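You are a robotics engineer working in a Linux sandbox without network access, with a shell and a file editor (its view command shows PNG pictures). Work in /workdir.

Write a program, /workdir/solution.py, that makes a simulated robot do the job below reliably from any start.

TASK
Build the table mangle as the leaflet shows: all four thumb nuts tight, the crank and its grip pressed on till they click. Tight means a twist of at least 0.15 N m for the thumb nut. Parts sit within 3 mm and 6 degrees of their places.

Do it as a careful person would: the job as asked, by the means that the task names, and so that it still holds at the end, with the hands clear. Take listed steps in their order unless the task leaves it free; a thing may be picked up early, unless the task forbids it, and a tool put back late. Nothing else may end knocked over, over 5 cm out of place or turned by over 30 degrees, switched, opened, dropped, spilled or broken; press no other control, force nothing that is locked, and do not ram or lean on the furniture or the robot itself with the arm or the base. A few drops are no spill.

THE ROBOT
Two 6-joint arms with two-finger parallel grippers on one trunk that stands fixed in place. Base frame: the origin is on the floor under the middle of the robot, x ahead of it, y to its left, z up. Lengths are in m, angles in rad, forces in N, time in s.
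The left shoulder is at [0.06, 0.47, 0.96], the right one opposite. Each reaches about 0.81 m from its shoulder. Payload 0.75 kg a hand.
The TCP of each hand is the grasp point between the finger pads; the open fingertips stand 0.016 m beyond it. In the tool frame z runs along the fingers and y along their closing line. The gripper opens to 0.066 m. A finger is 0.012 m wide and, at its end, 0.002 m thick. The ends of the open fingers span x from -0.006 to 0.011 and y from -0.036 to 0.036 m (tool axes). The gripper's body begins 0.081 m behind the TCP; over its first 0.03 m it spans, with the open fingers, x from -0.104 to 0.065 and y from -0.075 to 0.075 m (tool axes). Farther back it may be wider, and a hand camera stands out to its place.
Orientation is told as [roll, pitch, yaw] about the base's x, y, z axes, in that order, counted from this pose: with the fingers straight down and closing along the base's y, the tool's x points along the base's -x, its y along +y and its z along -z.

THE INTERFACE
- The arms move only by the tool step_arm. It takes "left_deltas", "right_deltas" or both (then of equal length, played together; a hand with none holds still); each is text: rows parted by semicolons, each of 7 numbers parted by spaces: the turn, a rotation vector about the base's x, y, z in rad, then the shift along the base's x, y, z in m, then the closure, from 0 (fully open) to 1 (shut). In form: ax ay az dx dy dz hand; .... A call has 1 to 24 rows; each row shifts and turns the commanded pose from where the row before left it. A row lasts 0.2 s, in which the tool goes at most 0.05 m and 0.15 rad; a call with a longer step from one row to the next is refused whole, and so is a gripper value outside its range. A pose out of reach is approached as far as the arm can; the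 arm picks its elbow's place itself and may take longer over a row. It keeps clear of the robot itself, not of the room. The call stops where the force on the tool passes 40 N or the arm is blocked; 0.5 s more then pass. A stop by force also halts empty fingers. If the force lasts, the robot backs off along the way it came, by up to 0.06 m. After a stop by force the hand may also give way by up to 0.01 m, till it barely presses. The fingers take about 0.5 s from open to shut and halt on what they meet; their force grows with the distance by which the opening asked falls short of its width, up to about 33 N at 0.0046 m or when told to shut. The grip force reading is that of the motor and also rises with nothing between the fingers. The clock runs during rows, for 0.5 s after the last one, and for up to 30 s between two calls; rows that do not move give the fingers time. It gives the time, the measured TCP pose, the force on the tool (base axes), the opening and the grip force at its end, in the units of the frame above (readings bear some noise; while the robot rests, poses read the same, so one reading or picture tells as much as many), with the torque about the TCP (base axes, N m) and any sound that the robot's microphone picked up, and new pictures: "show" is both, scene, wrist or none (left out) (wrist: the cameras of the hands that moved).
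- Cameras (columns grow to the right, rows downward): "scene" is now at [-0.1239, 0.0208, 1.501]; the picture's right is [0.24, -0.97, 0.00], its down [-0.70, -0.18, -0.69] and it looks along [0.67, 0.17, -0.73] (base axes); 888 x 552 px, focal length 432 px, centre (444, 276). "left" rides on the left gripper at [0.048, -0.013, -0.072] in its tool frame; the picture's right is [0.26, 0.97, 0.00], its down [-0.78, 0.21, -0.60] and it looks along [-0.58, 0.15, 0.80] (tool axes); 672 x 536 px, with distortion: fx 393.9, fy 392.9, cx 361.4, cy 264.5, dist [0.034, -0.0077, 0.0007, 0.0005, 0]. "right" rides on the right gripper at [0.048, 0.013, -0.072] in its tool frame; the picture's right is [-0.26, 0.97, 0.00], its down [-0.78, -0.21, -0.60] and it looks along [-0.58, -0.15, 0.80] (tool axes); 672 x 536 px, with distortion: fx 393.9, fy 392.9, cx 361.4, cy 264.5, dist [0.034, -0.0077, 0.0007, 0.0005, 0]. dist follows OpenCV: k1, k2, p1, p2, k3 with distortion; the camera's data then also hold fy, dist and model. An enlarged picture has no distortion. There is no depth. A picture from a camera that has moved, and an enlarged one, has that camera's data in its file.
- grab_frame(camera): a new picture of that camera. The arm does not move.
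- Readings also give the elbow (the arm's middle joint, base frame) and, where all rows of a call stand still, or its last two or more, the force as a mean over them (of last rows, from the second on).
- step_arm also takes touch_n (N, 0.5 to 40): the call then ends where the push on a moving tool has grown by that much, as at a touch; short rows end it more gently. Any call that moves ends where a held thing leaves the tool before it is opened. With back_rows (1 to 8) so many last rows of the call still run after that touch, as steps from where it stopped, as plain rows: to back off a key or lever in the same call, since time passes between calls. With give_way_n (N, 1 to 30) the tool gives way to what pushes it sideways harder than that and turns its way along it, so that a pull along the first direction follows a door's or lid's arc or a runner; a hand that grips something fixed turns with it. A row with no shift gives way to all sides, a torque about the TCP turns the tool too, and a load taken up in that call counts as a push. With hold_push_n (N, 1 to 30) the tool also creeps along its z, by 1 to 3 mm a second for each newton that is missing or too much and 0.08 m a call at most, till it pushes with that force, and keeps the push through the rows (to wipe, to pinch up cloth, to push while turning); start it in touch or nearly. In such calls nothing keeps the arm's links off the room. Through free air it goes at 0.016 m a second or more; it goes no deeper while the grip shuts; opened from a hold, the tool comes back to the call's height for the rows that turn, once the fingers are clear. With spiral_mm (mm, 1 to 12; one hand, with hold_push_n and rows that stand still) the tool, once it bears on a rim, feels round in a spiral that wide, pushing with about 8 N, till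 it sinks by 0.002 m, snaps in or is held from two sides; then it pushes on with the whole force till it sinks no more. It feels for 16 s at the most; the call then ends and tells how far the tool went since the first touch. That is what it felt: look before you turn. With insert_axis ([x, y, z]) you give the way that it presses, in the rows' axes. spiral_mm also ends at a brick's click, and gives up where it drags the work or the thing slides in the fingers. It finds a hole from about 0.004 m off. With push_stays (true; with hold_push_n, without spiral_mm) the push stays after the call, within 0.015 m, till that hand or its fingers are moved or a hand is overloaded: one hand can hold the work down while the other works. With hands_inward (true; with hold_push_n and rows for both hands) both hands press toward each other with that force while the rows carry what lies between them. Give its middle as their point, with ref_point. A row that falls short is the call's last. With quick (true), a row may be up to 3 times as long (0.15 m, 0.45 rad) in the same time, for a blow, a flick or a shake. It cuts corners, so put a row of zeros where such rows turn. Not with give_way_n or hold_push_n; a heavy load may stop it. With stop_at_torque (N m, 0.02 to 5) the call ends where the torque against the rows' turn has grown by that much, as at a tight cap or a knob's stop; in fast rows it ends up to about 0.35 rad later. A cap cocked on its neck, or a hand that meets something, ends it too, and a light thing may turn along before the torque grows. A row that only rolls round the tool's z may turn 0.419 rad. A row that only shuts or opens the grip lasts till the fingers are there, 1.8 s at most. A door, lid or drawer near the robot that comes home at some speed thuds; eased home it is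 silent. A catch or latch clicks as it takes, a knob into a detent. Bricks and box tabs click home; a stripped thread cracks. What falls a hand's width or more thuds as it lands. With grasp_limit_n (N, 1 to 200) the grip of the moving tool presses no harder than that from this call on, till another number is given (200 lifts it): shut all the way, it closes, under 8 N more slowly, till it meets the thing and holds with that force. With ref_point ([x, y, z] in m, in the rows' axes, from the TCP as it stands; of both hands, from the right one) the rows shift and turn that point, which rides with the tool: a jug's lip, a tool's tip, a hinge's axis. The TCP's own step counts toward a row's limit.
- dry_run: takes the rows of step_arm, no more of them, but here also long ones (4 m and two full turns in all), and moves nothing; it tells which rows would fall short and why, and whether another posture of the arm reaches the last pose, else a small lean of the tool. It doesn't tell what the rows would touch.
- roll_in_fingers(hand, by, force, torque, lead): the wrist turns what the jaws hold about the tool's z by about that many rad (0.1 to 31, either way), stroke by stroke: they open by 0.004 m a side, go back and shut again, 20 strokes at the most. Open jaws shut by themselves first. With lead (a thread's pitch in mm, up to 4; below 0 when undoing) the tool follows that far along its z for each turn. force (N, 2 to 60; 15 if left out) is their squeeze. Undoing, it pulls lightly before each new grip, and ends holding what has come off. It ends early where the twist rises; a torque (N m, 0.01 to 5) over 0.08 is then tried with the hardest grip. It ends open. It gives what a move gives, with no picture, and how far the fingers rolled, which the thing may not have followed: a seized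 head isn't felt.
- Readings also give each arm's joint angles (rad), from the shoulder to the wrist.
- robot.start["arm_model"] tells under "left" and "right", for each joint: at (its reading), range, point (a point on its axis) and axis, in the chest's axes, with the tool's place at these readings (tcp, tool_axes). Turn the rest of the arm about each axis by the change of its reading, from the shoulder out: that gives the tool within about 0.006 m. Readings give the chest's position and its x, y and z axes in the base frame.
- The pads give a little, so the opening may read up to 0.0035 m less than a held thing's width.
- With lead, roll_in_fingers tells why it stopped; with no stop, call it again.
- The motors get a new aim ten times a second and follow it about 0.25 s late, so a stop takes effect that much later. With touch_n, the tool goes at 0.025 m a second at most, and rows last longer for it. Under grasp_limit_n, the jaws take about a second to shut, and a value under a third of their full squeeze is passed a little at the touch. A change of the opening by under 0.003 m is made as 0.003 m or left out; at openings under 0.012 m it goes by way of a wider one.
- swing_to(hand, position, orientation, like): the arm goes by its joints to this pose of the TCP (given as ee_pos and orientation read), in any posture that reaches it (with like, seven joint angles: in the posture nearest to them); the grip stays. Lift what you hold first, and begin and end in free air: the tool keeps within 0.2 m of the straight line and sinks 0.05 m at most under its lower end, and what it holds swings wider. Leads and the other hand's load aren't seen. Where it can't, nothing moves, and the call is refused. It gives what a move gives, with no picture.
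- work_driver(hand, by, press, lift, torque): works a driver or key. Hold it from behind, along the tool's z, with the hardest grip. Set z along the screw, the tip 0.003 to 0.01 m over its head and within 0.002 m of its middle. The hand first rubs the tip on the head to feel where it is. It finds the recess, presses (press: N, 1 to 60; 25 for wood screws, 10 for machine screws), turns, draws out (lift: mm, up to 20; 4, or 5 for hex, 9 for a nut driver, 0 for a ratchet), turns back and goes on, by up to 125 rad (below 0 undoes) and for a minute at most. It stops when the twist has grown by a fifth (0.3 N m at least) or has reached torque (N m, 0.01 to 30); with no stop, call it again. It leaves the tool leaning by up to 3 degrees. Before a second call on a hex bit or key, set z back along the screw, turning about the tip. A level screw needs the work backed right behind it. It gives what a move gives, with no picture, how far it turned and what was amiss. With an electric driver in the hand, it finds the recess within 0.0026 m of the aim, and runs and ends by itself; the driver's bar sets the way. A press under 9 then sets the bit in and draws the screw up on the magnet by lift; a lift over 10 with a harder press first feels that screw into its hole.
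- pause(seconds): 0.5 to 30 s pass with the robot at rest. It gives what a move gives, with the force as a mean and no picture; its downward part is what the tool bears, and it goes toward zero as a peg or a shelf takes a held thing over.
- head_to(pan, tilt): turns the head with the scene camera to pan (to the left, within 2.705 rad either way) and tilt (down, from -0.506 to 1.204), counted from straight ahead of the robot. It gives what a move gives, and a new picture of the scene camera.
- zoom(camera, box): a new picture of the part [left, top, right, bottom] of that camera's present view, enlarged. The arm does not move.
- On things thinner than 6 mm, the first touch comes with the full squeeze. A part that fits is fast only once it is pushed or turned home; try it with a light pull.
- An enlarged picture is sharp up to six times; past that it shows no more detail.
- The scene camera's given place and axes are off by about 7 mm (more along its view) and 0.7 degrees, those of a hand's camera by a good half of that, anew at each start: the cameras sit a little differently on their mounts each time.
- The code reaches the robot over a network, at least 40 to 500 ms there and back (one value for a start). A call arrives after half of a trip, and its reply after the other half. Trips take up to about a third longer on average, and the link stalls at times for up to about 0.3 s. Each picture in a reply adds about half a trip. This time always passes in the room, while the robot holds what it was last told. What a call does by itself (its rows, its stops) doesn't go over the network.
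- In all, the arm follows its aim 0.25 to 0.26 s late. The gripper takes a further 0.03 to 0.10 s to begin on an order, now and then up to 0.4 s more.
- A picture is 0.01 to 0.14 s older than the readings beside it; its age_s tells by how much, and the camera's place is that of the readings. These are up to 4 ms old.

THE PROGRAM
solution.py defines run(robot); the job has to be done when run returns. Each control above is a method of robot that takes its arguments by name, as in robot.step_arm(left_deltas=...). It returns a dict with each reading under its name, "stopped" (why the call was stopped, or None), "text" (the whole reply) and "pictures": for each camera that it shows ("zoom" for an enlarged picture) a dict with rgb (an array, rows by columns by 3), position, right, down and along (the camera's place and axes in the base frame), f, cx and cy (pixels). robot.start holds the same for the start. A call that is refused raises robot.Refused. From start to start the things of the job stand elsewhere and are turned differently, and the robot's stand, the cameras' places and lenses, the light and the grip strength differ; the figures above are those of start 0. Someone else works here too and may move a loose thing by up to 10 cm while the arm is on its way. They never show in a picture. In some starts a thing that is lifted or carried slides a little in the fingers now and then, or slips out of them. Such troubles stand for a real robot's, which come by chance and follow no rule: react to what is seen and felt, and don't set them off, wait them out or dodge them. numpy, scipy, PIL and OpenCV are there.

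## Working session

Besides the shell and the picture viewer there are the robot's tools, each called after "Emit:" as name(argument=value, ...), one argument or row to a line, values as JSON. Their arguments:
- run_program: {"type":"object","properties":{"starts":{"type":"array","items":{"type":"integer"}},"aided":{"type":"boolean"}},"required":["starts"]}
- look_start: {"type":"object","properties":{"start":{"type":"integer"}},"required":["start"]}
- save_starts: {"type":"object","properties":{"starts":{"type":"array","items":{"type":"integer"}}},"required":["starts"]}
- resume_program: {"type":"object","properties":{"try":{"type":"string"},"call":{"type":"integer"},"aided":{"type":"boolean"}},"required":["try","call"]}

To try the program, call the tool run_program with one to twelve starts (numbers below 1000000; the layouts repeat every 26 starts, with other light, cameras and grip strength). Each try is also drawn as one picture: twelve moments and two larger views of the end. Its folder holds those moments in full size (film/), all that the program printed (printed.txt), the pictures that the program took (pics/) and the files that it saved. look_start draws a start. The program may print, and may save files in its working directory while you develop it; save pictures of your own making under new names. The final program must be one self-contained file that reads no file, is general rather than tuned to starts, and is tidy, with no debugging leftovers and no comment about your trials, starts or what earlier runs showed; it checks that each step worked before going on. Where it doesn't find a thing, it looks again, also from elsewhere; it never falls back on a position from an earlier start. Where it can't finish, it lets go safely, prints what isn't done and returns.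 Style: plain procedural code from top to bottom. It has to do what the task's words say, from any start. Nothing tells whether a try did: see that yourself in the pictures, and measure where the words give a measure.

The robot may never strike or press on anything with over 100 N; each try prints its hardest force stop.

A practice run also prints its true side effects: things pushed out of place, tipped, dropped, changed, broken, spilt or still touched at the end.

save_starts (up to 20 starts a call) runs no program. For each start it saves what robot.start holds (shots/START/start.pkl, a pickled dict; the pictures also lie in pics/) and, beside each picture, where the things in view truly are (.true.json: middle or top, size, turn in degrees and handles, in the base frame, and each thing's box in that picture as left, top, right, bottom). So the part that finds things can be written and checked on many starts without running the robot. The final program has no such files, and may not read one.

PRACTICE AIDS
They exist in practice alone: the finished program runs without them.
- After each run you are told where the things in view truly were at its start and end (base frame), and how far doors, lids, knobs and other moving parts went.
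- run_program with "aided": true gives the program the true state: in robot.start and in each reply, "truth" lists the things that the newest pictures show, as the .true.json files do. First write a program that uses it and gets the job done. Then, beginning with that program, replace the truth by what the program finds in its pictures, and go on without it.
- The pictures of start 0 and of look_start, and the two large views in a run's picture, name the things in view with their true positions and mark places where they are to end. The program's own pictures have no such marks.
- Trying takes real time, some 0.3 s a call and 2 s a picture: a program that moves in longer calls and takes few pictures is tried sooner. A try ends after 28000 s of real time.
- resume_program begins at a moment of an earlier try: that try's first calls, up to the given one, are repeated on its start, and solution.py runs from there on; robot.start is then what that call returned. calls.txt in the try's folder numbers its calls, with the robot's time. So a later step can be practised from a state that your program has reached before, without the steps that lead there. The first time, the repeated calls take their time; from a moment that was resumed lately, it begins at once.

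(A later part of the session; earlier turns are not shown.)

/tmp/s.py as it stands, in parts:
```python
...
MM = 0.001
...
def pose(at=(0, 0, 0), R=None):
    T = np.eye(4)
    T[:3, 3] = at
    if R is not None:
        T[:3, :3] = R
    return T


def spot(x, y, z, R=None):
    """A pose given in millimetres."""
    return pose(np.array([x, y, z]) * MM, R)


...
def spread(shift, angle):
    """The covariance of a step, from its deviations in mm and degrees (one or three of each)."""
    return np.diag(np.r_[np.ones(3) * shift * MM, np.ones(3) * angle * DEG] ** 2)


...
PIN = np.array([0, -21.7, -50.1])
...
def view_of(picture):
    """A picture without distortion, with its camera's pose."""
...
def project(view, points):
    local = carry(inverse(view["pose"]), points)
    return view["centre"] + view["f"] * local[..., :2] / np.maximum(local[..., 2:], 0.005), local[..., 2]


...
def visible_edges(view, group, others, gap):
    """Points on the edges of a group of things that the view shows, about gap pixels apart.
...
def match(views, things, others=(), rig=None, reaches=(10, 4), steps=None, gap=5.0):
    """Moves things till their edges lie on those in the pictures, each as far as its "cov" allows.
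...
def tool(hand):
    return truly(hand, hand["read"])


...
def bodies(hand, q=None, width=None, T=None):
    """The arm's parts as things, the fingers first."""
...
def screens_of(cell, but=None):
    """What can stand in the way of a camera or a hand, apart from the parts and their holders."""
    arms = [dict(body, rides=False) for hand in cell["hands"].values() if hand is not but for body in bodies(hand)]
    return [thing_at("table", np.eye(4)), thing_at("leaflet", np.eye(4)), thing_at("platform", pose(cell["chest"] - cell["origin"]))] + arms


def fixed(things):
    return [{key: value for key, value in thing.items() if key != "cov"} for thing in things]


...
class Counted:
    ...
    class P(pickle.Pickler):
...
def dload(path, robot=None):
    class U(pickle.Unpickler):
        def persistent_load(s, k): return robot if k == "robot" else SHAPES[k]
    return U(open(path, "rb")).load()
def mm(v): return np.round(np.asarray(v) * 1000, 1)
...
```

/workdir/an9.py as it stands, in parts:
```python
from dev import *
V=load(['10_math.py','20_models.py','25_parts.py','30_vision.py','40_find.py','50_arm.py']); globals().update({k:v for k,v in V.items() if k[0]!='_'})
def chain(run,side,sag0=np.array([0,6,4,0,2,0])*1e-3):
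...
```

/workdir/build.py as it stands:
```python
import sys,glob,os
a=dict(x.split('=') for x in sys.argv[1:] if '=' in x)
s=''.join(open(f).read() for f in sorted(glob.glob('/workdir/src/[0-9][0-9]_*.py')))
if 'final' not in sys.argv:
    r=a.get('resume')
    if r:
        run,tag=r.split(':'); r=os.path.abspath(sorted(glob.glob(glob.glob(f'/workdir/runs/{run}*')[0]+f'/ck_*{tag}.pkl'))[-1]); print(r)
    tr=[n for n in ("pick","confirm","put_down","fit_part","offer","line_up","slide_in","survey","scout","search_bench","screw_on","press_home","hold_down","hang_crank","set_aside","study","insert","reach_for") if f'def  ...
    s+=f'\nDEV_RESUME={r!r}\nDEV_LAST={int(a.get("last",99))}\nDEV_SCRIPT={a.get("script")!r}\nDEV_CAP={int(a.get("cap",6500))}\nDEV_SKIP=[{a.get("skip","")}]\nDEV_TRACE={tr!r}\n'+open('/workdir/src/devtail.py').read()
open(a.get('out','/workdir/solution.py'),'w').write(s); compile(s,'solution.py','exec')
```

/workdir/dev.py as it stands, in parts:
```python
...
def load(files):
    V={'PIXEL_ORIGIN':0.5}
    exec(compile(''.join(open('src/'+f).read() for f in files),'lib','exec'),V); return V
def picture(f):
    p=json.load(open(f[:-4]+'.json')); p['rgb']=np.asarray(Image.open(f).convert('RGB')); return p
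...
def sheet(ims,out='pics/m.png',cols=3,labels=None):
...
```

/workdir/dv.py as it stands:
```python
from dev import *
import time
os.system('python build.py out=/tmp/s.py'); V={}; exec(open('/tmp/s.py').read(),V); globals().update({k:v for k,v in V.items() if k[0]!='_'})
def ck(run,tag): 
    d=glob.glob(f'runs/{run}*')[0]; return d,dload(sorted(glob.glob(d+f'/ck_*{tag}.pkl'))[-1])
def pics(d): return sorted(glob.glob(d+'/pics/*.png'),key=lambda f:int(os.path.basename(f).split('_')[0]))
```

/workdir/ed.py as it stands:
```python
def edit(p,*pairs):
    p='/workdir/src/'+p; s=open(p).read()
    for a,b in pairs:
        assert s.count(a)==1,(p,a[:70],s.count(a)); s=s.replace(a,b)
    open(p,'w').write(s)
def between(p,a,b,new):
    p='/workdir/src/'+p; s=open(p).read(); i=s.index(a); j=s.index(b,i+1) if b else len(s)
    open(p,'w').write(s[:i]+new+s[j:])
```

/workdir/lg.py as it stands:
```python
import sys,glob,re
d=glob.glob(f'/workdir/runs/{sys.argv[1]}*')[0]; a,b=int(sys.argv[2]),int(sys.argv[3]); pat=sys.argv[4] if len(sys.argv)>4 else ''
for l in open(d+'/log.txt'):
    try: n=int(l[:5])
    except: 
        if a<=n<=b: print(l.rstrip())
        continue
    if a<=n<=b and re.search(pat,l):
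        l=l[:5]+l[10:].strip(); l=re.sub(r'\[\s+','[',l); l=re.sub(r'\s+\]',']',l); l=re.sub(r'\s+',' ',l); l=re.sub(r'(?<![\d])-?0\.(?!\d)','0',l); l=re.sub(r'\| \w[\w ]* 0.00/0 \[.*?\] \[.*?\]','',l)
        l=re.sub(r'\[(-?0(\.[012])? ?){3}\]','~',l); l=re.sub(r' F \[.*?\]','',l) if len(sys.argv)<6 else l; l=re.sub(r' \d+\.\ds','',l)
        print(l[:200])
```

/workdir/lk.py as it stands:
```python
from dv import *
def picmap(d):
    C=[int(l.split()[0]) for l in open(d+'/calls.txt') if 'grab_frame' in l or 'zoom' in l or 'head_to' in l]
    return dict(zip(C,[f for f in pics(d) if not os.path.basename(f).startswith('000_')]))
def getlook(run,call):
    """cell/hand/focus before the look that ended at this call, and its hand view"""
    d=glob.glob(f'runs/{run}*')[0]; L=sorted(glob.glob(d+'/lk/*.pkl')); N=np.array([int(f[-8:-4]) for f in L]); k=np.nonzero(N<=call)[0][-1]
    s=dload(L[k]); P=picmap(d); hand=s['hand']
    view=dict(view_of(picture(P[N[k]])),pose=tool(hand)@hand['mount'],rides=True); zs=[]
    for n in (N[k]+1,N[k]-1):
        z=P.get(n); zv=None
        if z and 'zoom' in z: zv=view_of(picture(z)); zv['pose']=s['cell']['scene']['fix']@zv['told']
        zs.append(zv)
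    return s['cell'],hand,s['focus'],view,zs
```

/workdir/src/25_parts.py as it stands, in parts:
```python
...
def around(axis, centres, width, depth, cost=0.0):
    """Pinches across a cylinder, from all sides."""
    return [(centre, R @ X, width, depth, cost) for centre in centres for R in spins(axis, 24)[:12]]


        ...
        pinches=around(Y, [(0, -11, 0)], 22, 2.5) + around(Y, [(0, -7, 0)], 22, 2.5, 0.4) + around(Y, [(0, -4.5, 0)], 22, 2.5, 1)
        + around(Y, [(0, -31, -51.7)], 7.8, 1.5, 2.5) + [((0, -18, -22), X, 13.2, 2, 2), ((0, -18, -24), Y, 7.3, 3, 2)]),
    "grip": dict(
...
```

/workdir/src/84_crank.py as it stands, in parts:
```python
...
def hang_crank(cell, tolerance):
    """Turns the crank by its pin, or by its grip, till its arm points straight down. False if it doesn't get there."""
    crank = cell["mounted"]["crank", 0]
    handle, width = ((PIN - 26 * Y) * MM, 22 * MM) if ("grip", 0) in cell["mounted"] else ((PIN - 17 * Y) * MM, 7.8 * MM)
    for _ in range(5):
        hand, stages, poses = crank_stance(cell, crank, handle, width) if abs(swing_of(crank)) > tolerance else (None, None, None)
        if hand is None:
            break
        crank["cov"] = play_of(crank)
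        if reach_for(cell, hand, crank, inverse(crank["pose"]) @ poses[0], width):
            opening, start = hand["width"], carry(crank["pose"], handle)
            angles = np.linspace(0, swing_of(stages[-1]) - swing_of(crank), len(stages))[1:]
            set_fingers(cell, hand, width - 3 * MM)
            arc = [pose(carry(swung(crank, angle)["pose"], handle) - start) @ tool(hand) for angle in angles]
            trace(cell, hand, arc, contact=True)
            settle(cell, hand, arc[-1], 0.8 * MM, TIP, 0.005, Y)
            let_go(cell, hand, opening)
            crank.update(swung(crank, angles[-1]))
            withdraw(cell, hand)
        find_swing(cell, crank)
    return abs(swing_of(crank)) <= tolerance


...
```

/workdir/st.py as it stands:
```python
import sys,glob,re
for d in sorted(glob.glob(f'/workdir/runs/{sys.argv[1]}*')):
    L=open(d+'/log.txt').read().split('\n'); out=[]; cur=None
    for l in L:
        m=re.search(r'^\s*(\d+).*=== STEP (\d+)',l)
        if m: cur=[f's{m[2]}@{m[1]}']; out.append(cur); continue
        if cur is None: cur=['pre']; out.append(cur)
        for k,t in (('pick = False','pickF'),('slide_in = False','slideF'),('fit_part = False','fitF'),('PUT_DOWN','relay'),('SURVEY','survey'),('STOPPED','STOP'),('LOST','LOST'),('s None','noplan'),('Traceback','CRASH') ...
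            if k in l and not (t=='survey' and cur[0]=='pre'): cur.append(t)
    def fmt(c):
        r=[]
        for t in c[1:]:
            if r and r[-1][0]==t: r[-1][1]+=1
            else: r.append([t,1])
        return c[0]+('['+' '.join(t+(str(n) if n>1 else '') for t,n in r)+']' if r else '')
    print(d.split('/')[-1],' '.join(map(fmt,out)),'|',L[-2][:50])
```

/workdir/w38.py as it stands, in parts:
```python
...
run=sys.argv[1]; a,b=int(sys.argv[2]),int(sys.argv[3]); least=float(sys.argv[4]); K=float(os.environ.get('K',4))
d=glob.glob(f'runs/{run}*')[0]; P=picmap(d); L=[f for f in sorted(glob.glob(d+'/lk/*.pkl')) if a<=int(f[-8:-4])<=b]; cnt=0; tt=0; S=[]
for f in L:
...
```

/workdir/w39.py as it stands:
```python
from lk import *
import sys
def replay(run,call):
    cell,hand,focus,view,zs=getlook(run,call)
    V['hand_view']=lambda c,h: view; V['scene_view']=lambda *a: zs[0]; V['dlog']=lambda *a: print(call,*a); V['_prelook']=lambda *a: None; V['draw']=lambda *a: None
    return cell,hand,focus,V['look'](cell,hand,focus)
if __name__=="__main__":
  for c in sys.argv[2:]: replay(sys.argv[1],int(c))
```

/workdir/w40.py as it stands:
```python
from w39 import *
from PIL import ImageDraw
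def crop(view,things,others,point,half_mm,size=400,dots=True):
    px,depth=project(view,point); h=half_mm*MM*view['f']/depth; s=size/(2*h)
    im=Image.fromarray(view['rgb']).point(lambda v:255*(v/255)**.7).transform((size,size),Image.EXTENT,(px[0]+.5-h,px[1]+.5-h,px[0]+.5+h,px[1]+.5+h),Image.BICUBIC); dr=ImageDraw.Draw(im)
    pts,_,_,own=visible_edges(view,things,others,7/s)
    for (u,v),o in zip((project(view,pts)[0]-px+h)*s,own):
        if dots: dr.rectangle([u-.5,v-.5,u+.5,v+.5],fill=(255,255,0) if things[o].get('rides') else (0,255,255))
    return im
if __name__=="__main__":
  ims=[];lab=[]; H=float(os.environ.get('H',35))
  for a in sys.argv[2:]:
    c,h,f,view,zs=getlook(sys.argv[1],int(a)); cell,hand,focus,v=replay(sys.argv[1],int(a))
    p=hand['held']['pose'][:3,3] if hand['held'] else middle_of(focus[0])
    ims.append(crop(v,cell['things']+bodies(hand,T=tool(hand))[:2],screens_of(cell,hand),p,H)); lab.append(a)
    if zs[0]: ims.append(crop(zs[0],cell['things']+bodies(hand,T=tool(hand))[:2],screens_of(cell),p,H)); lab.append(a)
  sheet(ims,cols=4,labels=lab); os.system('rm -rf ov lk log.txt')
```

```bash
cd /workdir && python lg.py 031_start174 1198 1265 "slide_to|rub|STOP|move.*C|push|look.*crank|settle" F | cut -c1-175 | head -50; echo; python lg.py 031_start174 1409 1460 "" F | cut -c1-175
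```

```text
1198 look r [-1.6 0.3 -0.4] [0.3 -0.8 0.7] | held 0.65/129 [0.2 0 -0.3] [0 -3.2 0.1] | crank 0.64/113 [1.8 0 -0.1] [-0.4 -3.6 0]
1198 slide_to 14.3 False [-0.9 -23.5 -1.2]
1201 look r [0.5 -1.5 -0.3] [0.3 0 -0.1] | held 0.67/128 ~ ~ | crank 0.57/151 [0.1 0.2 0.5] [0.5 -1.1 0.2]
1204 look r [-0.4 -0.2 0.1] ~ | held 0.65/127 ~ ~ | crank 0.50/159 ~ ~
1207 look r [0.6 0.1 0.1] ~ | held 0.65/128 ~ ~ | crank 0.51/127 [0.2 0 -0.3] ~
1208 settle [-1.7 -0.3 -0.9 -0.2 0.1 0.2] -> 0.4 in 1
1210 look r [0.1 0.2 -0.4] ~ | held 0.65/127 ~ ~ | crank 0.55/122 ~ ~
1211 move r 5 by [-0.5 12.3 0.3] miss [2.3 -9.4 0.3] F [0.8, 0.9, 1.0] C
1214 look r [0.3 0.4 -0.2] ~ | held 0.65/125 ~ [0 -1. 0] | crank 0.56/117 [1.5 0.4 0.3] [0.2 -3.2 -0.3]
1215 move r 21 by [0.2 2.4 0] miss [-1.4 -0.1 0.7] F [0.0, -1.1, -1.8] C
1215 rub [-1.6 -21.9 0.4]
1216 move r 4 by [1.3 8.6 -0.8] miss [-2.1 -4.2 0.3] F [-10.5, -15.0, 2.1] C
1219 look r ~ ~ | held 0.64/124 ~ ~ | crank 0.59/108 [-0.5 0.1 -0.2] [0.2 1.5 0]
1219 slide_to 14.3 True [-0.9 -18.3 0.6]
1220 STOPPED step_arm stopped in row 5 (right hand): the force on the tool passed its limit at 40 N (the readings are from after the stop); the commanded pose is now the measu
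1221 move r 7 by [0.9 17.1 -1.1] miss [-2.3 -17.2 1.3] F [2.7, 9.5, 2.4] C
1224 look r ~ ~ | held 0.64/124 ~ ~ | crank 0.59/105 [-0.2 0.3 -0.1] [0.2 0.8 0.2]
1225 move r 21 by [1.8 1.9 -1.6] miss [2.6 -0.2 2.9] F [-3.9, -7.3, -5.9] C
1225 rub [2.2 -16.7 2.7]
1226 STOPPED step_arm stopped in row 5 (right hand): the force on the tool passed its limit at 40 N (the readings are from after the stop); the commanded pose is now the measu
1227 move r 4 by [-2.7 8.7 -3.] miss [1.9 -9. 3.2] F [-3.9, -3.2, 1.0] C
1230 look r ~ ~ | held 0.64/124 ~ ~ | crank 0.59/123 [1.4 0.5 0.4] [0.2 -4.2 0.3]
1231 move r 2 by [0 -3. 0] miss [1.5 2. 1.7] F [6.9, 11.1, -9.5] C
1233 look r [0.3 0.7 0] ~ | held 0.66/124 ~ ~ | crank 0.31/136 ~ ~
1238 settle [0.1 -0.8 -3.4 -0.3 -0.6 0.6] -> 1.1 in 5
1240 look r ~ ~ | held 0.60/125 ~ ~ | crank 0.45/120 ~ ~
1245 settle [0.9 -0.1 -0.8 -0.1 -0.8 -0.2] -> 1.7 in 5
1247 look r [-0.5 0.5 -0.2] ~ | held 0.66/124 ~ ~ | crank 0.38/131 [-0.1 -0.5 0] ~
1252 settle [-0.3 -0.1 -1. -0.4 -0.7 -0.4] -> 1.9 in 5
1254 look r ~ ~ | held 0.67/124 ~ ~ | crank 0.34/136 ~ ~
1255 move r 7 by [-1.4 15.2 -1.2] miss [2.7 -10.1 2.1] F [-7.2, -10.5, 5.3] C
1258 look r [0 -0.1 -0.3] ~ | held 0.66/124 ~ ~ | crank 0.57/135 [1.7 1. 0.8] [0.3 -4.7 0.2]
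1259 move r 21 by [1.4 2.2 -0.7] miss [0.1 -1.3 0.9] F [1.9, 4.7, -1.1] C
1259 rub [0.9 -16.4 0.9]
1260 STOPPED step_arm stopped in row 5 (right hand): the force on the tool passed its limit at 40 N (the readings are from after the stop); the commanded pose is now the measu
1261 move r 5 by [-0.3 11.8 -0.8] miss [-1. -12.3 0.9] F [-3.4, -2.6, 3.0] C
1264 look r [0.4 0 -0.2] ~ | held 0.66/124 ~ ~ | crank 0.58/137 [0.3 0.3 0.1] [0.1 -0.9 0.2]
1264 slide_to 1.0 False [-0.1 -17.6 0.7]

1409 look r [0.3 -0.3 0.2] ~ | held 0.64/196 ~ ~ | crank 0.57/205 [-0.8 -0.1 -0.3] [0 2. -0.2]
1409 insert = False
1409 fit_part = False
1409 plan grip [28.5 -167.4 27.] [-0.5 -15. 0.8] right cost 1.6 n1 w22 z@pick [0 4. -9.] z@stop [7. 4. -6.] goal
1409 FIT_PART
1409 INSERT
1411 move r 33 by [-14.1 -14.1 -1.8] miss [-1.1 1. -0.4] F [2.1, 1.0, -1.0]
1413 look r [-1.2 -1.5 -2.1] [0.4 0.7 0.5] | held 0.65/156 [0 0 0.3] ~ | crank 0.59/278 ~ [-0.2 -0.4 0.1]
1413 OFFER
1414 move r 3 by [3.2 12.4 3.5] miss [0.2 -1.2 -0.6] F [1.0, 1.3, -0.8]
1416 look r [-0.5 0.2 0.3] ~ | held 0.65/156 ~ ~ | crank 0.62/250 ~ ~
1416 LINE_UP
1416 line_up = True
1417 move r 2 by [0.1 9.9 0.2] miss [1.1 0 1.5] F [0.7, -1.8, 0.9]
1419 look r ~ ~ | held 0.65/156 ~ ~ | crank 0.61/198 ~ ~
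1419 LINE_UP
1421 settle [-1.2 0 -1.6 -0.1 0 0.1] -> 0.5 in 2
1423 look r ~ ~ | held 0.65/157 ~ ~ | crank 0.62/207 ~ ~
1423 line_up = True
1423 offer = True
1423 SLIDE_IN
1424 move r 6 by [-0.2 14.1 -0.3] miss [3.4 -7. -0.8] F [-5.9, -10.3, 5.1] C
1427 look r [-0.4 -0.2 0.5] ~ | held 0.64/153 [0 0 -0.3] [0 -3.8 0.3] | crank 0.60/180 [1.4 0.3 0.8] [0.4 -4.1 0]
1429 move r 21 by [0 3.1 1.3] miss [-2.5 1.2 -1.8] F [-3.0, -3.0, -0.1] C
1429 rub [-2.4 -18.3 -1.8]
1430 move r 3 by [2.3 5. 1.8] miss [-1.4 -0.2 -1.1] F [-5.9, -5.5, 2.1] C
1433 look r [-0.5 -0.2 0.5] ~ | held 0.66/154 [0.1 0 -0.3] [0 -2. 0.2] | crank 0.57/169 [-0.5 0.2 0] [0.2 0.9 0.2]
1433 slide_to 14.3 True [-1.7 -13.9 0.6]
1434 move r 6 by [1. 13.3 0] miss [0.4 -1.6 0.7] F [-5.2, -4.6, 2.7] C
1437 look r [-0.7 -0.5 0.4] ~ | held 0.66/152 ~ ~ | crank 0.56/162 ~ [0.2 -0.5 0.1]
1437 slide_to 1.0 True [-0.4 -3.3 1.]
1438 push 4 [16.5 -156.6 39.5] [-2. -9. -2.]
1439 push 8 [16.9 -156.3 39.9] [-3. -14. -2.]
1440 TEXT step_arm heard: snap
1440 push 12 [18.4 -155. 41.7] [-1. -14. -4.] snap
1441 slide_in = True
1441 insert = True
1443 fingers 36.0 -> 36.1 0.3
1444 move r 3 by [-8.5 -3.6 7.7] miss [-0.9 0.5 -1.3] F [-1.3, 2.0, -3.4]
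1445 move r 3 by [-23.4 -10. 21.1] miss [0.1 0.4 0.2] F [3.0, 3.2, -3.3]
1447 look r [0.6 0.2 -0.1] ~ | grip 0.29/119 ~ ~
1449 move r 37 by [-150.4 -436.9 245.] miss [-1.3 0 0.6] F [-1.3, 1.3, -1.7]
1451 inspect grip 0.29 [-0.5 -0.7 0.4] at [25.5 -151.7 30.4]
1451 PRESS_HOME
1451 press_home = True
1451 seated True [25.3 -131.7 30.8] [1. 0 0.6] seat [25.9 -131.1 30.3] [0.8 0 0.9]
1451 fit_part = True
1451 === STEP 18 finish
1451 SCOUT
1452 move r 21 by [154.8 365.6 -204.1] miss [0.9 -0.3 1.9] F [4.5, 2.4, -2.1]
1453 fingers 66.0 -> 66.1 0.0
1454 look r [1.2 -3. 0.7] [-0.4 -0.4 -0.3]
1454 scout = dict
1455 swing -26.7 -> -21.9 0.50 hub [2.4 -110.7 76.5] base [1.3 1.3 0] ~
1455 HANG_CRANK
1455 REACH_FOR
1456 fingers 66.0 -> 66.1 0.0
1457 move r 4 by [27.9 59.4 -34.1] miss [0.8 -0.4 -0.9] F [0.2, 1.0, -1.8]
1459 look r [0.9 1.5 1.] ~ | crank 0.55/426 [0.2 0.7 0.3] [0.5 -0.5 0]
1460 fingers 36.0 -> 36.1 0.0
```

```bash
cd /workdir && python - <<'E'
from ed import *
edit('25_parts.py',('around(Y, [(0, -31, -51.7)], 7.8, 1.5, 2.5)','around(Y, [PIN - 9.3 * Y], 8, 1.5, 2.5)'))
edit('84_crank.py',('((PIN - 17 * Y) * MM, 7.8 * MM)','((PIN - 17 * Y) * MM, 8 * MM)'))
E
python st.py 031_start181; python lg.py 031_start181 0 9999 "inspect (drip|buffer|frame)|seated|swing" | cut -c1-150; python lg.py 031_start174 0 9999 "inspect " | cut -c1-150 | tail -20
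```

```text
031_start181 pre s0@24 s1@110 s2@151 s3@187 s4@218[study] s5@256 s6@317 s7@369 s8@406 s9@435 s10@486 s11@542 s12@606 s13@700 s14@786 s15@874[relay] s16@986[study search survey study2 pickF search survey study relay] s17@1167[hang STOP2 slideF STOP slideF fitF relay] s18@1370[hang] | 1378 2572  END real 3791 cpu 287
 110 inspect drip pan 0.66 [0.3 -0.2 0] at [0.2 -1.3 26.2]
 110 seated True [0.1 -1.3 16.4] [-0.1 0.5 -0.4] seat [-0.1 0 16.2] ~
 151 seated True [0 -95. 15.6] [0 -0.4 0] seat [-0.2 -95.1 16.2] ~
 187 seated True [0 95.3 15.7] ~ seat [-0.2 95.2 16.2] ~
 218 seated True [-0.4 -94.7 53.] [0.1 -0.1 0.3] seat [0.1 -94.4 52.7] ~
 256 seated True [-0.3 95.6 51.6] [-0.5 0.1 0] seat [-0.1 95.4 51.8] ~
 317 seated True [-0.3 -1.2 76.3] [-0.1 -0.3 -0.1] seat [-0.5 0.5 76.1] ~
 369 seated True [-0.9 0.4 116.4] [0 -0.1 -0.4] seat [-0.4 0.4 116.1] [0 0 -0.3]
 406 seated True [-1. -94.7 118.] [0 -0.4 -0.1] seat [-0.9 -94.9 117.8] [0 -0.3 -0.1]
 435 seated True [-1.1 94.9 117.8] [-0.1 -0.8 0.1] seat [-0.6 95.2 117.3] [-0.1 -0.4 0]
 486 seated True [-0.7 -94.8 143.5] [-0.5 -0.7 -0.3] seat [-1. -94.5 140.8] [-0.2 -0.3 -0.4]
 542 seated True [0.3 94.5 142.5] [0.1 -0.4 0.3] seat [-0.5 95.5 140.3] [-0.3 -0.3 0]
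 606 seated True [-0.1 -0.1 159.7] ~ seat [-0.2 -0.1 159.2] ~
 643 seated True [23.8 -95.6 173.7] [0 -0.2 -0.3] seat [23.8 -95.5 167.6] ~
 729 seated True [24.1 94.4 174.4] [0.4 0 0] seat [24.1 94.8 167.2] ~
 816 seated True [-24.8 -96. 173.7] [0.1 -0.3 0.4] seat [-24.9 -95.8 167.6] [0 -0.3 0.4]
 931 seated True [-24. 94.3 174.9] ~ seat [-24. 94.9 167.2] ~
1140 swing -105.2 -> 8.3 0.38 hub [-1.3 -116.8 77.3] base ~ ~
1167 swing 10.0 -> 2.8 0.46 hub [-1.3 -114.8 77.] base ~ ~
1167 seated True [-1.3 -114.8 77.] [-0.4 2.8 -0.3] seat [-1.7 -116.3 77.4] [-0.2 0 -0.3]
1370 seated True [-2.4 -135. 24.2] [-0.5 -0.1 -0.4] seat [1.1 -133.9 24.8] [-0.2 0 -0.3]
1374 swing -2.5 -> 2.3 0.39 hub [-1.3 -116.4 77.] base [0.6 0.1 0] [0 0 -0.4]
1378 inspect drip pan 0.79 [0.2 0 0.3] at [1.4 -3.5 25.4]
1378 inspect frame 0.78 ~ at [-0.7 -94.6 95.5]
1378 inspect frame 0.71 ~ at [0.1 95. 95.4]
1378 inspect buffer 0.29 ~ at [0.4 -95.6 152.4]
1378 inspect buffer 0.00 ~ at [0.1 94.2 151.2]
 334 inspect top roller 0.84 ~ at [-1.7 0.7 116.2]
 615 inspect top bar 0.68 ~ at [-1.5 1.1 172.6]
1451 inspect grip 0.29 [-0.5 -0.7 0.4] at [25.5 -151.7 30.4]
1484 inspect drip pan 0.76 ~ at [2.5 1.2 26.]
1484 inspect frame 0.74 ~ at [1.3 -93.1 95.9]
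1484 inspect frame 0.66 [0 1. 0.1] at [0 96.3 95.7]
1484 inspect lower bearing 0.63 ~ at [2. -93.1 63.9]
1484 inspect lower bearing 0.25 ~ at [-0.4 94.6 63.9]
1484 inspect drive roller 0.66 [-0.4 0.1 -0.2] at [1.4 -8.4 76.4]
1484 inspect top roller 0.83 [0.3 -0.2 -0.1] at [0.3 3.2 116.6]
1484 inspect upper bearing 0.60 ~ at [0.3 -94.9 133.4]
1484 inspect upper bearing 0.38 ~ at [0 94.1 133.6]
1484 inspect buffer 0.35 ~ at [0.1 -94.9 153.6]
1484 inspect buffer 0.00 ~ at [-0.2 94. 151.7]
1484 inspect top bar 0.62 [0.2 -0.2 -0.6] at [-0.8 2.7 173.4]
1484 inspect thumb nut 0.48 [0 0.8 0] at [23.8 -94.5 175.6]
1484 inspect thumb nut 0.47 [-0.2 0.2 0.3] at [23.1 95.3 175.2]
1484 inspect thumb nut 0.50 [0.1 0.6 0.1] at [-24.2 -94.4 175.7]
1484 inspect thumb nut 0.75 [0.4 1. 0.1] at [-24.1 96.2 174.9]
1484 inspect crank 0.68 ~ at [2.2 -141.9 51.]
```

```bash
cd /workdir && cat > w45.py <<'E'
from dv import *
import sys
name=sys.argv[1].replace('_',' ')
for run in sys.argv[2:]:
    d=glob.glob(f'runs/{run}*')[0]; last=None; out=[]
    for f in sorted(glob.glob(d+'/lk/*.pkl')):
        c=dload(f)['cell']; p=c['mounted'].get((name,0))
        if p is None: continue
        v=mm(p['pose'][:2,3]); b=mm(c['mounted']['base',0]['pose'][:2,3])
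        if last is None or np.abs(v-last).max()>.45: out.append('%s:%s/b%s'%(f[-8:-4],v,b)); last=v
    print(run,' '.join(out))
E
python w45.py drip_pan 031_start181 031_start174 031_start156 030_start105 030_start137 030_start152 | sed 's/\[ */[/g; s/  */ /g'; python w45.py top_roller 031_start181 031_start174 031_start156 | sed 's/\[ */[/g; s/  */ /g'
```

```text
031_start181 0113:[0.1 -1.3]/b[-0.1 -0. ] 0128:[0.9 -1.4]/b[-0.1 -0.1] 0143:[1.4 -1.3]/b[-0.3 -0.1] 0176:[1.2 -1.9]/b[-0.2 0.2] 0312:[0.6 -1.7]/b[-0.2 0. ] 0570:[1.1 -2.1]/b[-0.1 -0.1] 0835:[1.2 -2.6]/b[-0. -0.2] 0941:[1.4 -3.1]/b[0.1 -0.1] 0964:[1.2 -3.6]/b[0.2 -0.1] 1071:[1.1 -4.1]/b[0.2 -0.4] 1259:[1.2 -3.6]/b[0.4 0.1] 1314:[0.7 -3.5]/b[0.5 0.1]
031_start174 0097:[-2.2 0.1]/b[-0.2 0.1] 0157:[-1.4 0.7]/b[-0.3 -0.3] 0263:[-0.9 0.8]/b[-0.3 0. ] 0274:[-0.4 0.7]/b[-0.4 0. ] 0306:[0.2 0.7]/b[-0.2 0. ] 0319:[0.7 0.7]/b[-0.3 -0.1] 0430:[1.2 0.6]/b[-0.2 -0.1] 0600:[1.2 0.1]/b[-0.2 -0. ] 0821:[1.5 -0.4]/b[-0.3 0.1] 1051:[1.4 -0.9]/b[-0.3 0.3] 1100:[1.7 -0.4]/b[0.2 -0.1] 1218:[1.8 0.1]/b[0.7 0.2] 1352:[1.8 0.6]/b[1. 0.8] 1432:[2.1 1.1]/b[1.3 1.2]
031_start156 0222:[-0.9 -1.2]/b[-0.1 -0.1] 0242:[0. -1.2]/b[-0.2 -0.1] 0314:[0.5 -1.4]/b[-0.5 -0.2] 0546:[0.4 -0.9]/b[-0.4 -0.1] 0866:[1. -1.2]/b[-0.7 0. ] 0875:[0.5 -1. ]/b[-0.7 0. ] 1708:[1. -1.]/b[-0.8 -0.1] 1782:[0.5 -0.9]/b[-0.6 -0. ] 1872:[0.3 -0.4]/b[-0.1 -0.5] 2124:[-0.2 -0.3]/b[0.1 0.3] 2290:[-0.8 0.1]/b[0.2 0.6] 2336:[-0.3 0.1]/b[0.3 0.7] 2450:[-0.8 0.2]/b[0.3 0.7] 2505:[-0.3 0.2]/b[0.2 0.8] 2579:[-0.8 0.4]/b[0.3 0.9] 2585:[-0.3 0.4]/b[0.3 0.9]
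030_start105 0113:[-0.8 -0.1]/b[-0.1 -0.1] 0134:[-1.2 -0.6]/b[0. 0.2] 0168:[-1.3 -1.2]/b[-0.3 0.3] 0244:[-1.7 -1.7]/b[-0.1 0.2] 0288:[-1.2 -2. ]/b[-0.2 0. ] 0371:[-1.3 -2.5]/b[-0.3 -0.1] 0407:[-1.8 -2.2]/b[-0.1 -0.1] 0695:[-1.3 -2.4]/b[-0.3 -0.2]
030_start137 0094:[-0.4 0.1]/b[-0.2 -0. ] 0112:[0.1 -0.1]/b[-0.4 -0. ] 0154:[-0.4 -0.5]/b[-1. 0.2] 0226:[0.2 -0.7]/b[-0.8 0.2] 0275:[0.4 -1.2]/b[-0.5 0.1] 0288:[0.4 -1.7]/b[-0.5 0. ] 0297:[0.9 -1.6]/b[-0.3 0. ] 0335:[0.4 -1.6]/b[-0.2 0. ] 0605:[0.9 -1.7]/b[-0.3 -0.1] 0780:[0.4 -1.4]/b[-0.4 0.3]
030_start152 0092:[-0.4 0.1]/b[0.2 0.1] 0111:[0.1 -0. ]/b[0. 0.1] 0190:[0.4 0.5]/b[-0.1 -0.3] 0297:[0.1 0. ]/b[0.1 -0. ]
031_start181 0372:[-0.9 0.4]/b[-0.2 0. ] 0533:[-1.1 -0.1]/b[-0.2 0. ] 0557:[-1. -0.6]/b[-0.1 -0.1] 0819:[-0.5 -0.7]/b[-0.1 -0.1] 0828:[0.1 -0.9]/b[-0. -0.1] 1363:[-0. -0.4]/b[0.5 0.1]
031_start174 0337:[-1.7 0.7]/b[-0.3 -0. ] 0375:[-1. 0.4]/b[-0.3 0.1] 0397:[-1.5 0.6]/b[-0.3 0.1] 0482:[-1.6 1.1]/b[-0.2 -0.2] 0907:[-1.5 1.6]/b[-0.2 0.2] 1067:[-1.1 0.9]/b[-0.3 -0. ] 1119:[-0.8 1.4]/b[0.3 -0.2] 1142:[-0.6 1.9]/b[0.5 0. ] 1218:[-0.1 2.3]/b[0.7 0.2] 1355:[-0.4 2.8]/b[1.1 0.9] 1454:[0.1 3.4]/b[1.3 1.3]
031_start156 0631:[-1.8 -0.1]/b[-0.5 -0. ] 0872:[-1.2 -0.5]/b[-0.7 0. ] 1682:[-0.5 -0.7]/b[-0.7 -0.1] 1833:[-0.3 -0.1]/b[-0.5 -0.3] 1850:[-0. 0.4]/b[-0.4 -0.2] 1908:[0.1 0.9]/b[0.2 -0.4] 1958:[0. 1.4]/b[-0. -0.] 2147:[-0.5 1.6]/b[0.2 0.3] 2284:[0. 1.9]/b[0.2 0.6] 2333:[-0.5 2. ]/b[0.3 0.6] 2453:[0.1 2. ]/b[0.3 0.7] 2595:[-0.4 2.2]/b[0.2 0.9] 2755:[0.1 2.4]/b[0.3 1.1]
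```

```bash
cd /workdir && cat > w46.py <<'E'
from lk import *
import sys
name=sys.argv[1].replace('_',' ')
for run in sys.argv[2:]:
    d=glob.glob(f'runs/{run}*')[0]; P=picmap(d); L=sorted(glob.glob(d+'/lk/*.pkl')); N=np.array([int(f[-8:-4]) for f in L]); out=[]; lastc=-99
    for call,f in P.items():
        if 'zoom' not in f or call<N[0] or call-lastc<12: continue
        k=min(np.searchsorted(N,call),len(N)-1); c=dload(L[k])['cell']
        if (name,0) not in c['mounted']: continue
        v=view_of(picture(f)); v=dict(v,pose=c['scene']['fix']@v['told'],rides=True); p=c['mounted'][name,0]
        near=dload(L[np.abs(N-call).argmin()])['cell']
        built=fixed([t for t in c['things'] if (t.get('mounted') or t['name']=='base') and t is not p])
        scr=screens_of(near) if np.abs(N-call).min()<=2 else screens_of(near)[:3]
        rig={'pivot':v['pose'][:3,3],'cov':spread(1.5,.1)}
        fits=[match([v],[dict(p,pose=pose(np.array([0,y,0])*MM)@spot(0,0,p['pose'][2,3]/MM,p['pose'][:3,:3]),cov=spread((2,2,.3),(.3,.3,1)))]+built,scr,rig,(8,5,4)) for y in (-2.5,0,2.5)]
        fit=max(fits,key=lambda f:f['scores'][0])
        if fit['counts'][0]>150 and fit['scores'][0]>.5: out.append('%d:%s%.2f'%(call,mm(fit['things'][0]['pose'][:2,3]-c['mounted']['base',0]['pose'][:2,3]),fit['scores'][0])); lastc=call
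    print(run,' '.join(out))
E
time python w46.py drip_pan 031_start181 031_start174 030_start105 030_start137 | sed 's/\[ */[/g; s/  */ /g'
```

```text
031_start181 106:[-0.1 -2.9]0.75 298:[0.9 -1.8]0.54 313:[0.5 -1.8]0.67 368:[1. -2.2]0.65 605:[1.3 -2.2]0.73 1140:[1.6 -1.8]0.80 1167:[1.7 -1.8]0.77 1374:[1.3 -1.8]0.75
031_start174 89:[-1.1 -1.4]0.70 264:[-0.2 -0.2]0.59 281:[0.1 -0.3]0.68 330:[-0.1 -0.3]0.69 614:[0.9 1.5]0.65 1092:[0.1 1.1]0.77 1120:[0.1 1.4]0.78 1450:[-0.3 -0.1]0.78 1481:[0.1 -4.1]0.76
030_start105 106:[-0.8 2.8]0.68 289:[-0.3 -2.6]0.71 303:[-0.2 2.8]0.57 319:[0. -2.6]0.63 368:[0.1 -2.7]0.67 381:[0.5 -2.5]0.79 705:[0.7 -2.5]0.77
030_start137 87:[-0. 0.1]0.69 302:[0.6 -1.7]0.76 319:[0.6 -1.7]0.62 365:[0.6 -1.5]0.60 377:[1.2 -1.6]0.64 636:[1.2 -1.4]0.72 696:[0.3 1.7]0.66 778:[0.4 1.8]0.73
real	1m26.160s
user	1m25.550s
sys	0m0.291s
```

```bash
cd /workdir && python - <<'E'
import json,glob
seen=set()
for f in sorted(glob.glob('shots/*/pics/*.true.json')):
    d=json.load(open(f))
    L=d if isinstance(d,list) else d.get('things',d)
    for t in L:
        if isinstance(t,dict):
            k=(t['name'],str(t.get('size')))
            if k not in seen: seen.add(k); print(t)
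E
cat > w47.py <<'E'
from w40 import *
ims=[];lab=[]
for a in sys.argv[1:]:
    run,call=a.split(':'); call=int(call)
    d=glob.glob(f'runs/{run}*')[0]; P=picmap(d); L=sorted(glob.glob(d+'/lk/*.pkl')); N=np.array([int(f[-8:-4]) for f in L])
    k=min(np.searchsorted(N,call),len(N)-1); c=dload(L[k])['cell']; v=view_of(picture(P[call])); v=dict(v,pose=c['scene']['fix']@v['told'])
    p=c['mounted']['drip pan',0]
    for y in (-72,72):
        ims.append(crop(v,c['things'],[],np.array([-40,y,28])*MM,24,533)); lab.append(a+' '+str(mm(p['pose'][:2,3])))
sheet(ims,cols=4,labels=lab)
E
python w47.py 031_start181:109 031_start181:110 031_start181:1377 031_start181:1378
```

```text
{'name': 'drip pan', 'centre': [0.618, -0.075, 0.76], 'size': [0.158, 0.1, 0.02], 'yaw': -90.0, 'tilt': 0, 'foot_top_z': [0.75, 0.77], 'box': [115, 248, 233, 324]}
{'name': 'side frame', 'centre': [0.613, 0.405, 0.829], 'size': [0.016, 0.072, 0.158], 'yaw': -90.0, 'tilt': 0, 'foot_top_z': [0.75, 0.908]}
{'name': 'lower bearing', 'centre': [0.541, 0.471, 0.761], 'size': [0.027, 0.032, 0.023], 'yaw': 23.0, 'tilt': 0, 'foot_top_z': [0.75, 0.773]}
{'name': 'upper bearing', 'centre': [0.445, 0.404, 0.766], 'size': [0.027, 0.032, 0.032], 'yaw': -168.0, 'tilt': 0, 'foot_top_z': [0.75, 0.782], 'box': [558, 239, 595, 266]}
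{'name': 'rubber buffer', 'centre': [0.473, -0.047, 0.759], 'size': [0.028, 0.016, 0.018], 'yaw': 48.0, 'tilt': 0, 'foot_top_z': [0.75, 0.768], 'box': [182, 182, 205, 208]}
{'name': 'drive roller', 'centre': [0.417, 0.14, 0.774], 'size': [0.04, 0.04, 0.247], 'yaw': 0.0, 'tilt': 90, 'foot_top_z': [0.75, 0.797], 'box': [248, 157, 467, 227]}
{'name': 'top roller', 'centre': [0.487, 0.15, 0.774], 'size': [0.04, 0.04, 0.228], 'yaw': 0.0, 'tilt': 90, 'foot_top_z': [0.75, 0.797], 'box': [260, 214, 455, 275]}
{'name': 'top bar', 'centre': [0.528, 0.33, 0.763], 'size': [0.214, 0.072, 0.026], 'yaw': 0.0, 'tilt': 0, 'foot_top_z': [0.75, 0.776], 'box': [430, 213, 554, 343]}
{'name': 'thumb nut', 'centre': [0.394, -0.208, 0.757], 'size': [0.022, 0.021, 0.015], 'yaw': 5.0, 'tilt': 0, 'foot_top_z': [0.75, 0.765], 'box': [-1, 60, 11, 87]}
{'name': 'crank', 'centre': [0.399, -0.246, 0.759], 'size': [0.069, 0.021, 0.046], 'yaw': -16.0, 'tilt': 90, 'foot_top_z': [0.747, 0.772]}
```

View /workdir/pics/m.png

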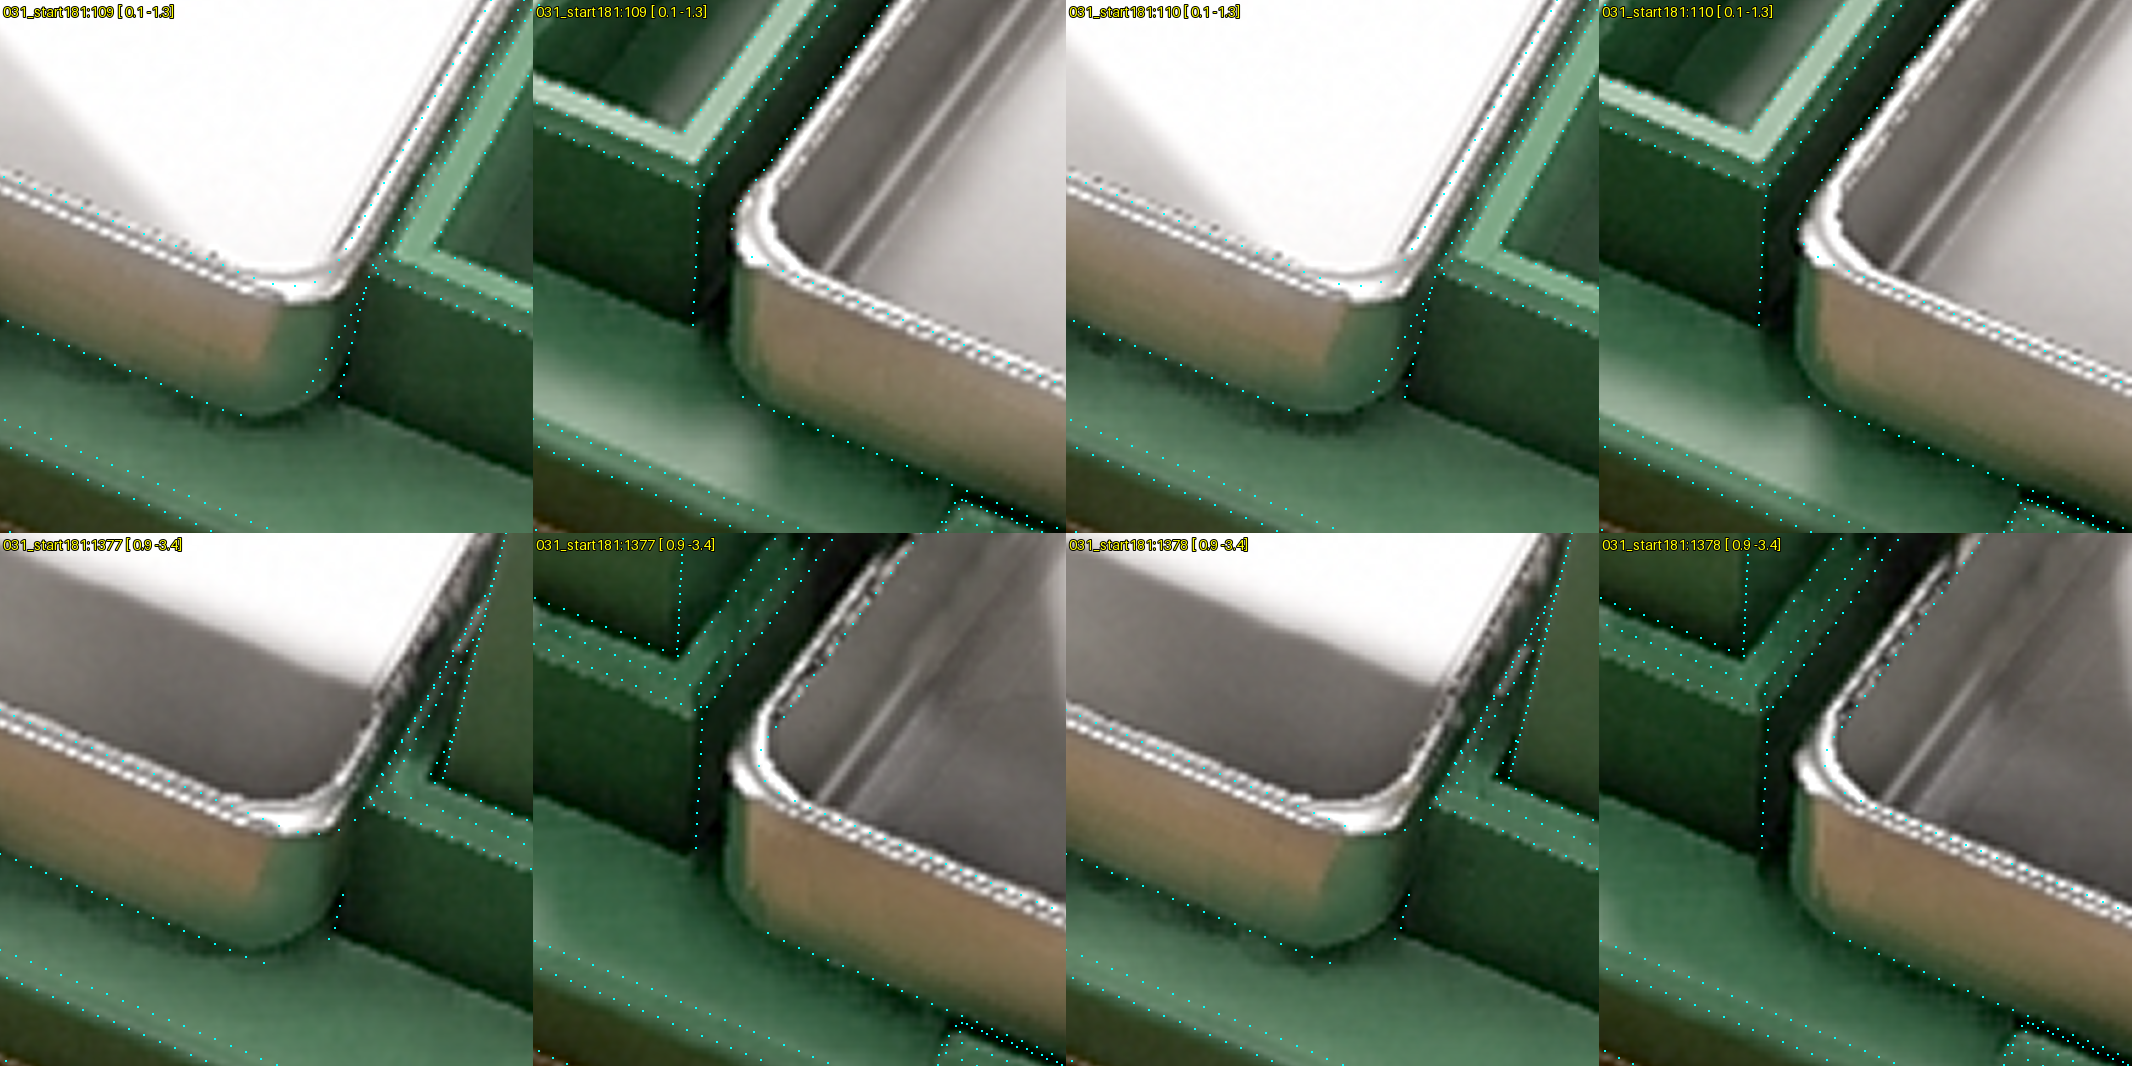

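```bash
cd /workdir && python lg.py 031_start181 24 110 "look|slide|settle|seated|plan" | cut -c1-140 | tail -22; cat > w48.py <<'E'
from w40 import *
ims=[];lab=[]
for a in sys.argv[1:]:
    run,call=a.split(':'); call=int(call)
    cell,hand,focus,v=replay(run,call); p=[t for t in cell['things'] if t['name']=='drip pan'][0]
    im=Image.fromarray(v['rgb']).resize((1008,804),Image.BICUBIC); dr=ImageDraw.Draw(im)
    pts,_,_,own=visible_edges(v,[p],bodies(hand,T=tool(hand))[:2],8)
    for (u,w) in (project(v,pts)[0]+.5)*1.5: dr.rectangle([u-.5,w-.5,u+.5,w+.5],fill=(255,0,255))
    ims.append(im); lab.append(a)
sheet(ims,cols=2,labels=lab); os.system('rm -rf ov lk log.txt')
E
python w48.py 031_start181:100 031_start174:85 031_start181:33 031_start174:33
```

```text
 69 look l ~ ~ | held 0.70/310 [0.1 -0.1 -0.3] [-0.1 0.6 -0.2] | base 0.56/1402 ~ ~
 70 settle [0.7 -0.3 -0.1 -1.2 -0.2 -0.6] -> 1.0 in 1
 72 look l ~ ~ | held 0.65/312 ~ [-0.1 0.4 -0.1] | base 0.55/1401 ~ ~
 76 look l ~ ~ | held 0.66/310 [-0.1 -0.1 -0.9] [-0.2 1.4 -0.1] | base 0.56/1345 ~ ~
 76 slide_to 3.0 True [0 0.6 5.]
 77 settle [0 -0.6 -0.6 -1.9 0.4 -0.3] -> 0.3 in 1
 79 look l ~ ~ | held 0.62/313 ~ [-0.2 0.9 0.1] | base 0.57/1333 ~ ~
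 81 settle [-0.1 0.1 -0.2 -1.4 0.3 -0.1] -> 0.5 in 2
 83 look l ~ ~ | held 0.67/320 ~ [0 1.4 0.1] | base 0.55/1329 ~ ~
 85 settle [0.1 -0.3 0.2 -2.8 -0.1 0.1] -> 0.5 in 2
 87 look l ~ ~ | held 0.67/327 [0.1 -0.1 -0.4] [-0.1 0.9 -0.1] | base 0.57/1359 ~ ~
 88 settle [-0.2 -0.3 -0.4 -1.5 -0.3 -0.5] -> 0.6 in 1
 90 look l ~ ~ | held 0.66/326 ~ [-0.1 0.9 -0.1] | base 0.56/1354 ~ ~
 91 settle [0.2 -0.6 -0.5 -1.6 -0.1 -0.1] -> 0.6 in 1
 93 look l [0 -0.4 -0.1] ~ | held 0.71/292 [0.2 0.2 1.2] ~ | base 0.55/1330 ~ ~
 98 settle [-0.2 1.2 0.7 0.2 -0.7 0.4] -> 0.7 in 5
 100 look l [0.3 -0.1 -0.5] ~ | held 0.61/332 ~ [0.2 0.5 0.1] | base 0.55/1332 ~ ~
 100 slide_in = True
 106 look l [0 -0.2 0.4] ~ | drip pan 0.66/484 [-0.1 -0.7 0.2] [0 0.4 -0.3]
 110 seated True [0.1 -1.3 16.4] [-0.1 0.5 -0.4] seat [-0.1 0 16.2] ~
 110 plan frame [5.1 255. 0.2] ~ left cost 0.0 n1 w16 z@pick [0 0 -10.] z@stop [0 0 -10.] goal
 110 plan frame [4.9 330. 0.1] ~ left cost 0.0 n1 w16 z@pick [0 0 -10.] z@stop [0 0 -10.] goal
100 look l 1.7s [ 0.3 -0.1 -0.5] [-0.1  0.1  0.1] | held 0.61/332 [0.1 0.1 0.2] [0.2 0.5 0.1] | base 0.55/1332 [ 0. -0.  0.] [-0. -0.  0.]
85 look r 2.1s [ 0.4 -0.1 -0.2] [ 0. -0. -0.] | held 0.78/267 [ 0.  -0.1  0. ] [ 0. -0. -0.] | base 0.58/1147 [-0.  0.  0.] [0. 0. 0.]
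33 look l 0.6s [ 0.3  0.5 -0.2] [-0.   0.1  0. ]  | drip pan 0.64/390 [-0.2 -0.   0.1] [-0.  -0.  -0.1]
33 look r 0.5s [ 2.8  1.  -2.1] [ 0.4  0.5 -0.4]  | drip pan 0.61/286 [ 0.8  0.2 -0. ] [ 0.1 -0.  -0.6]
```

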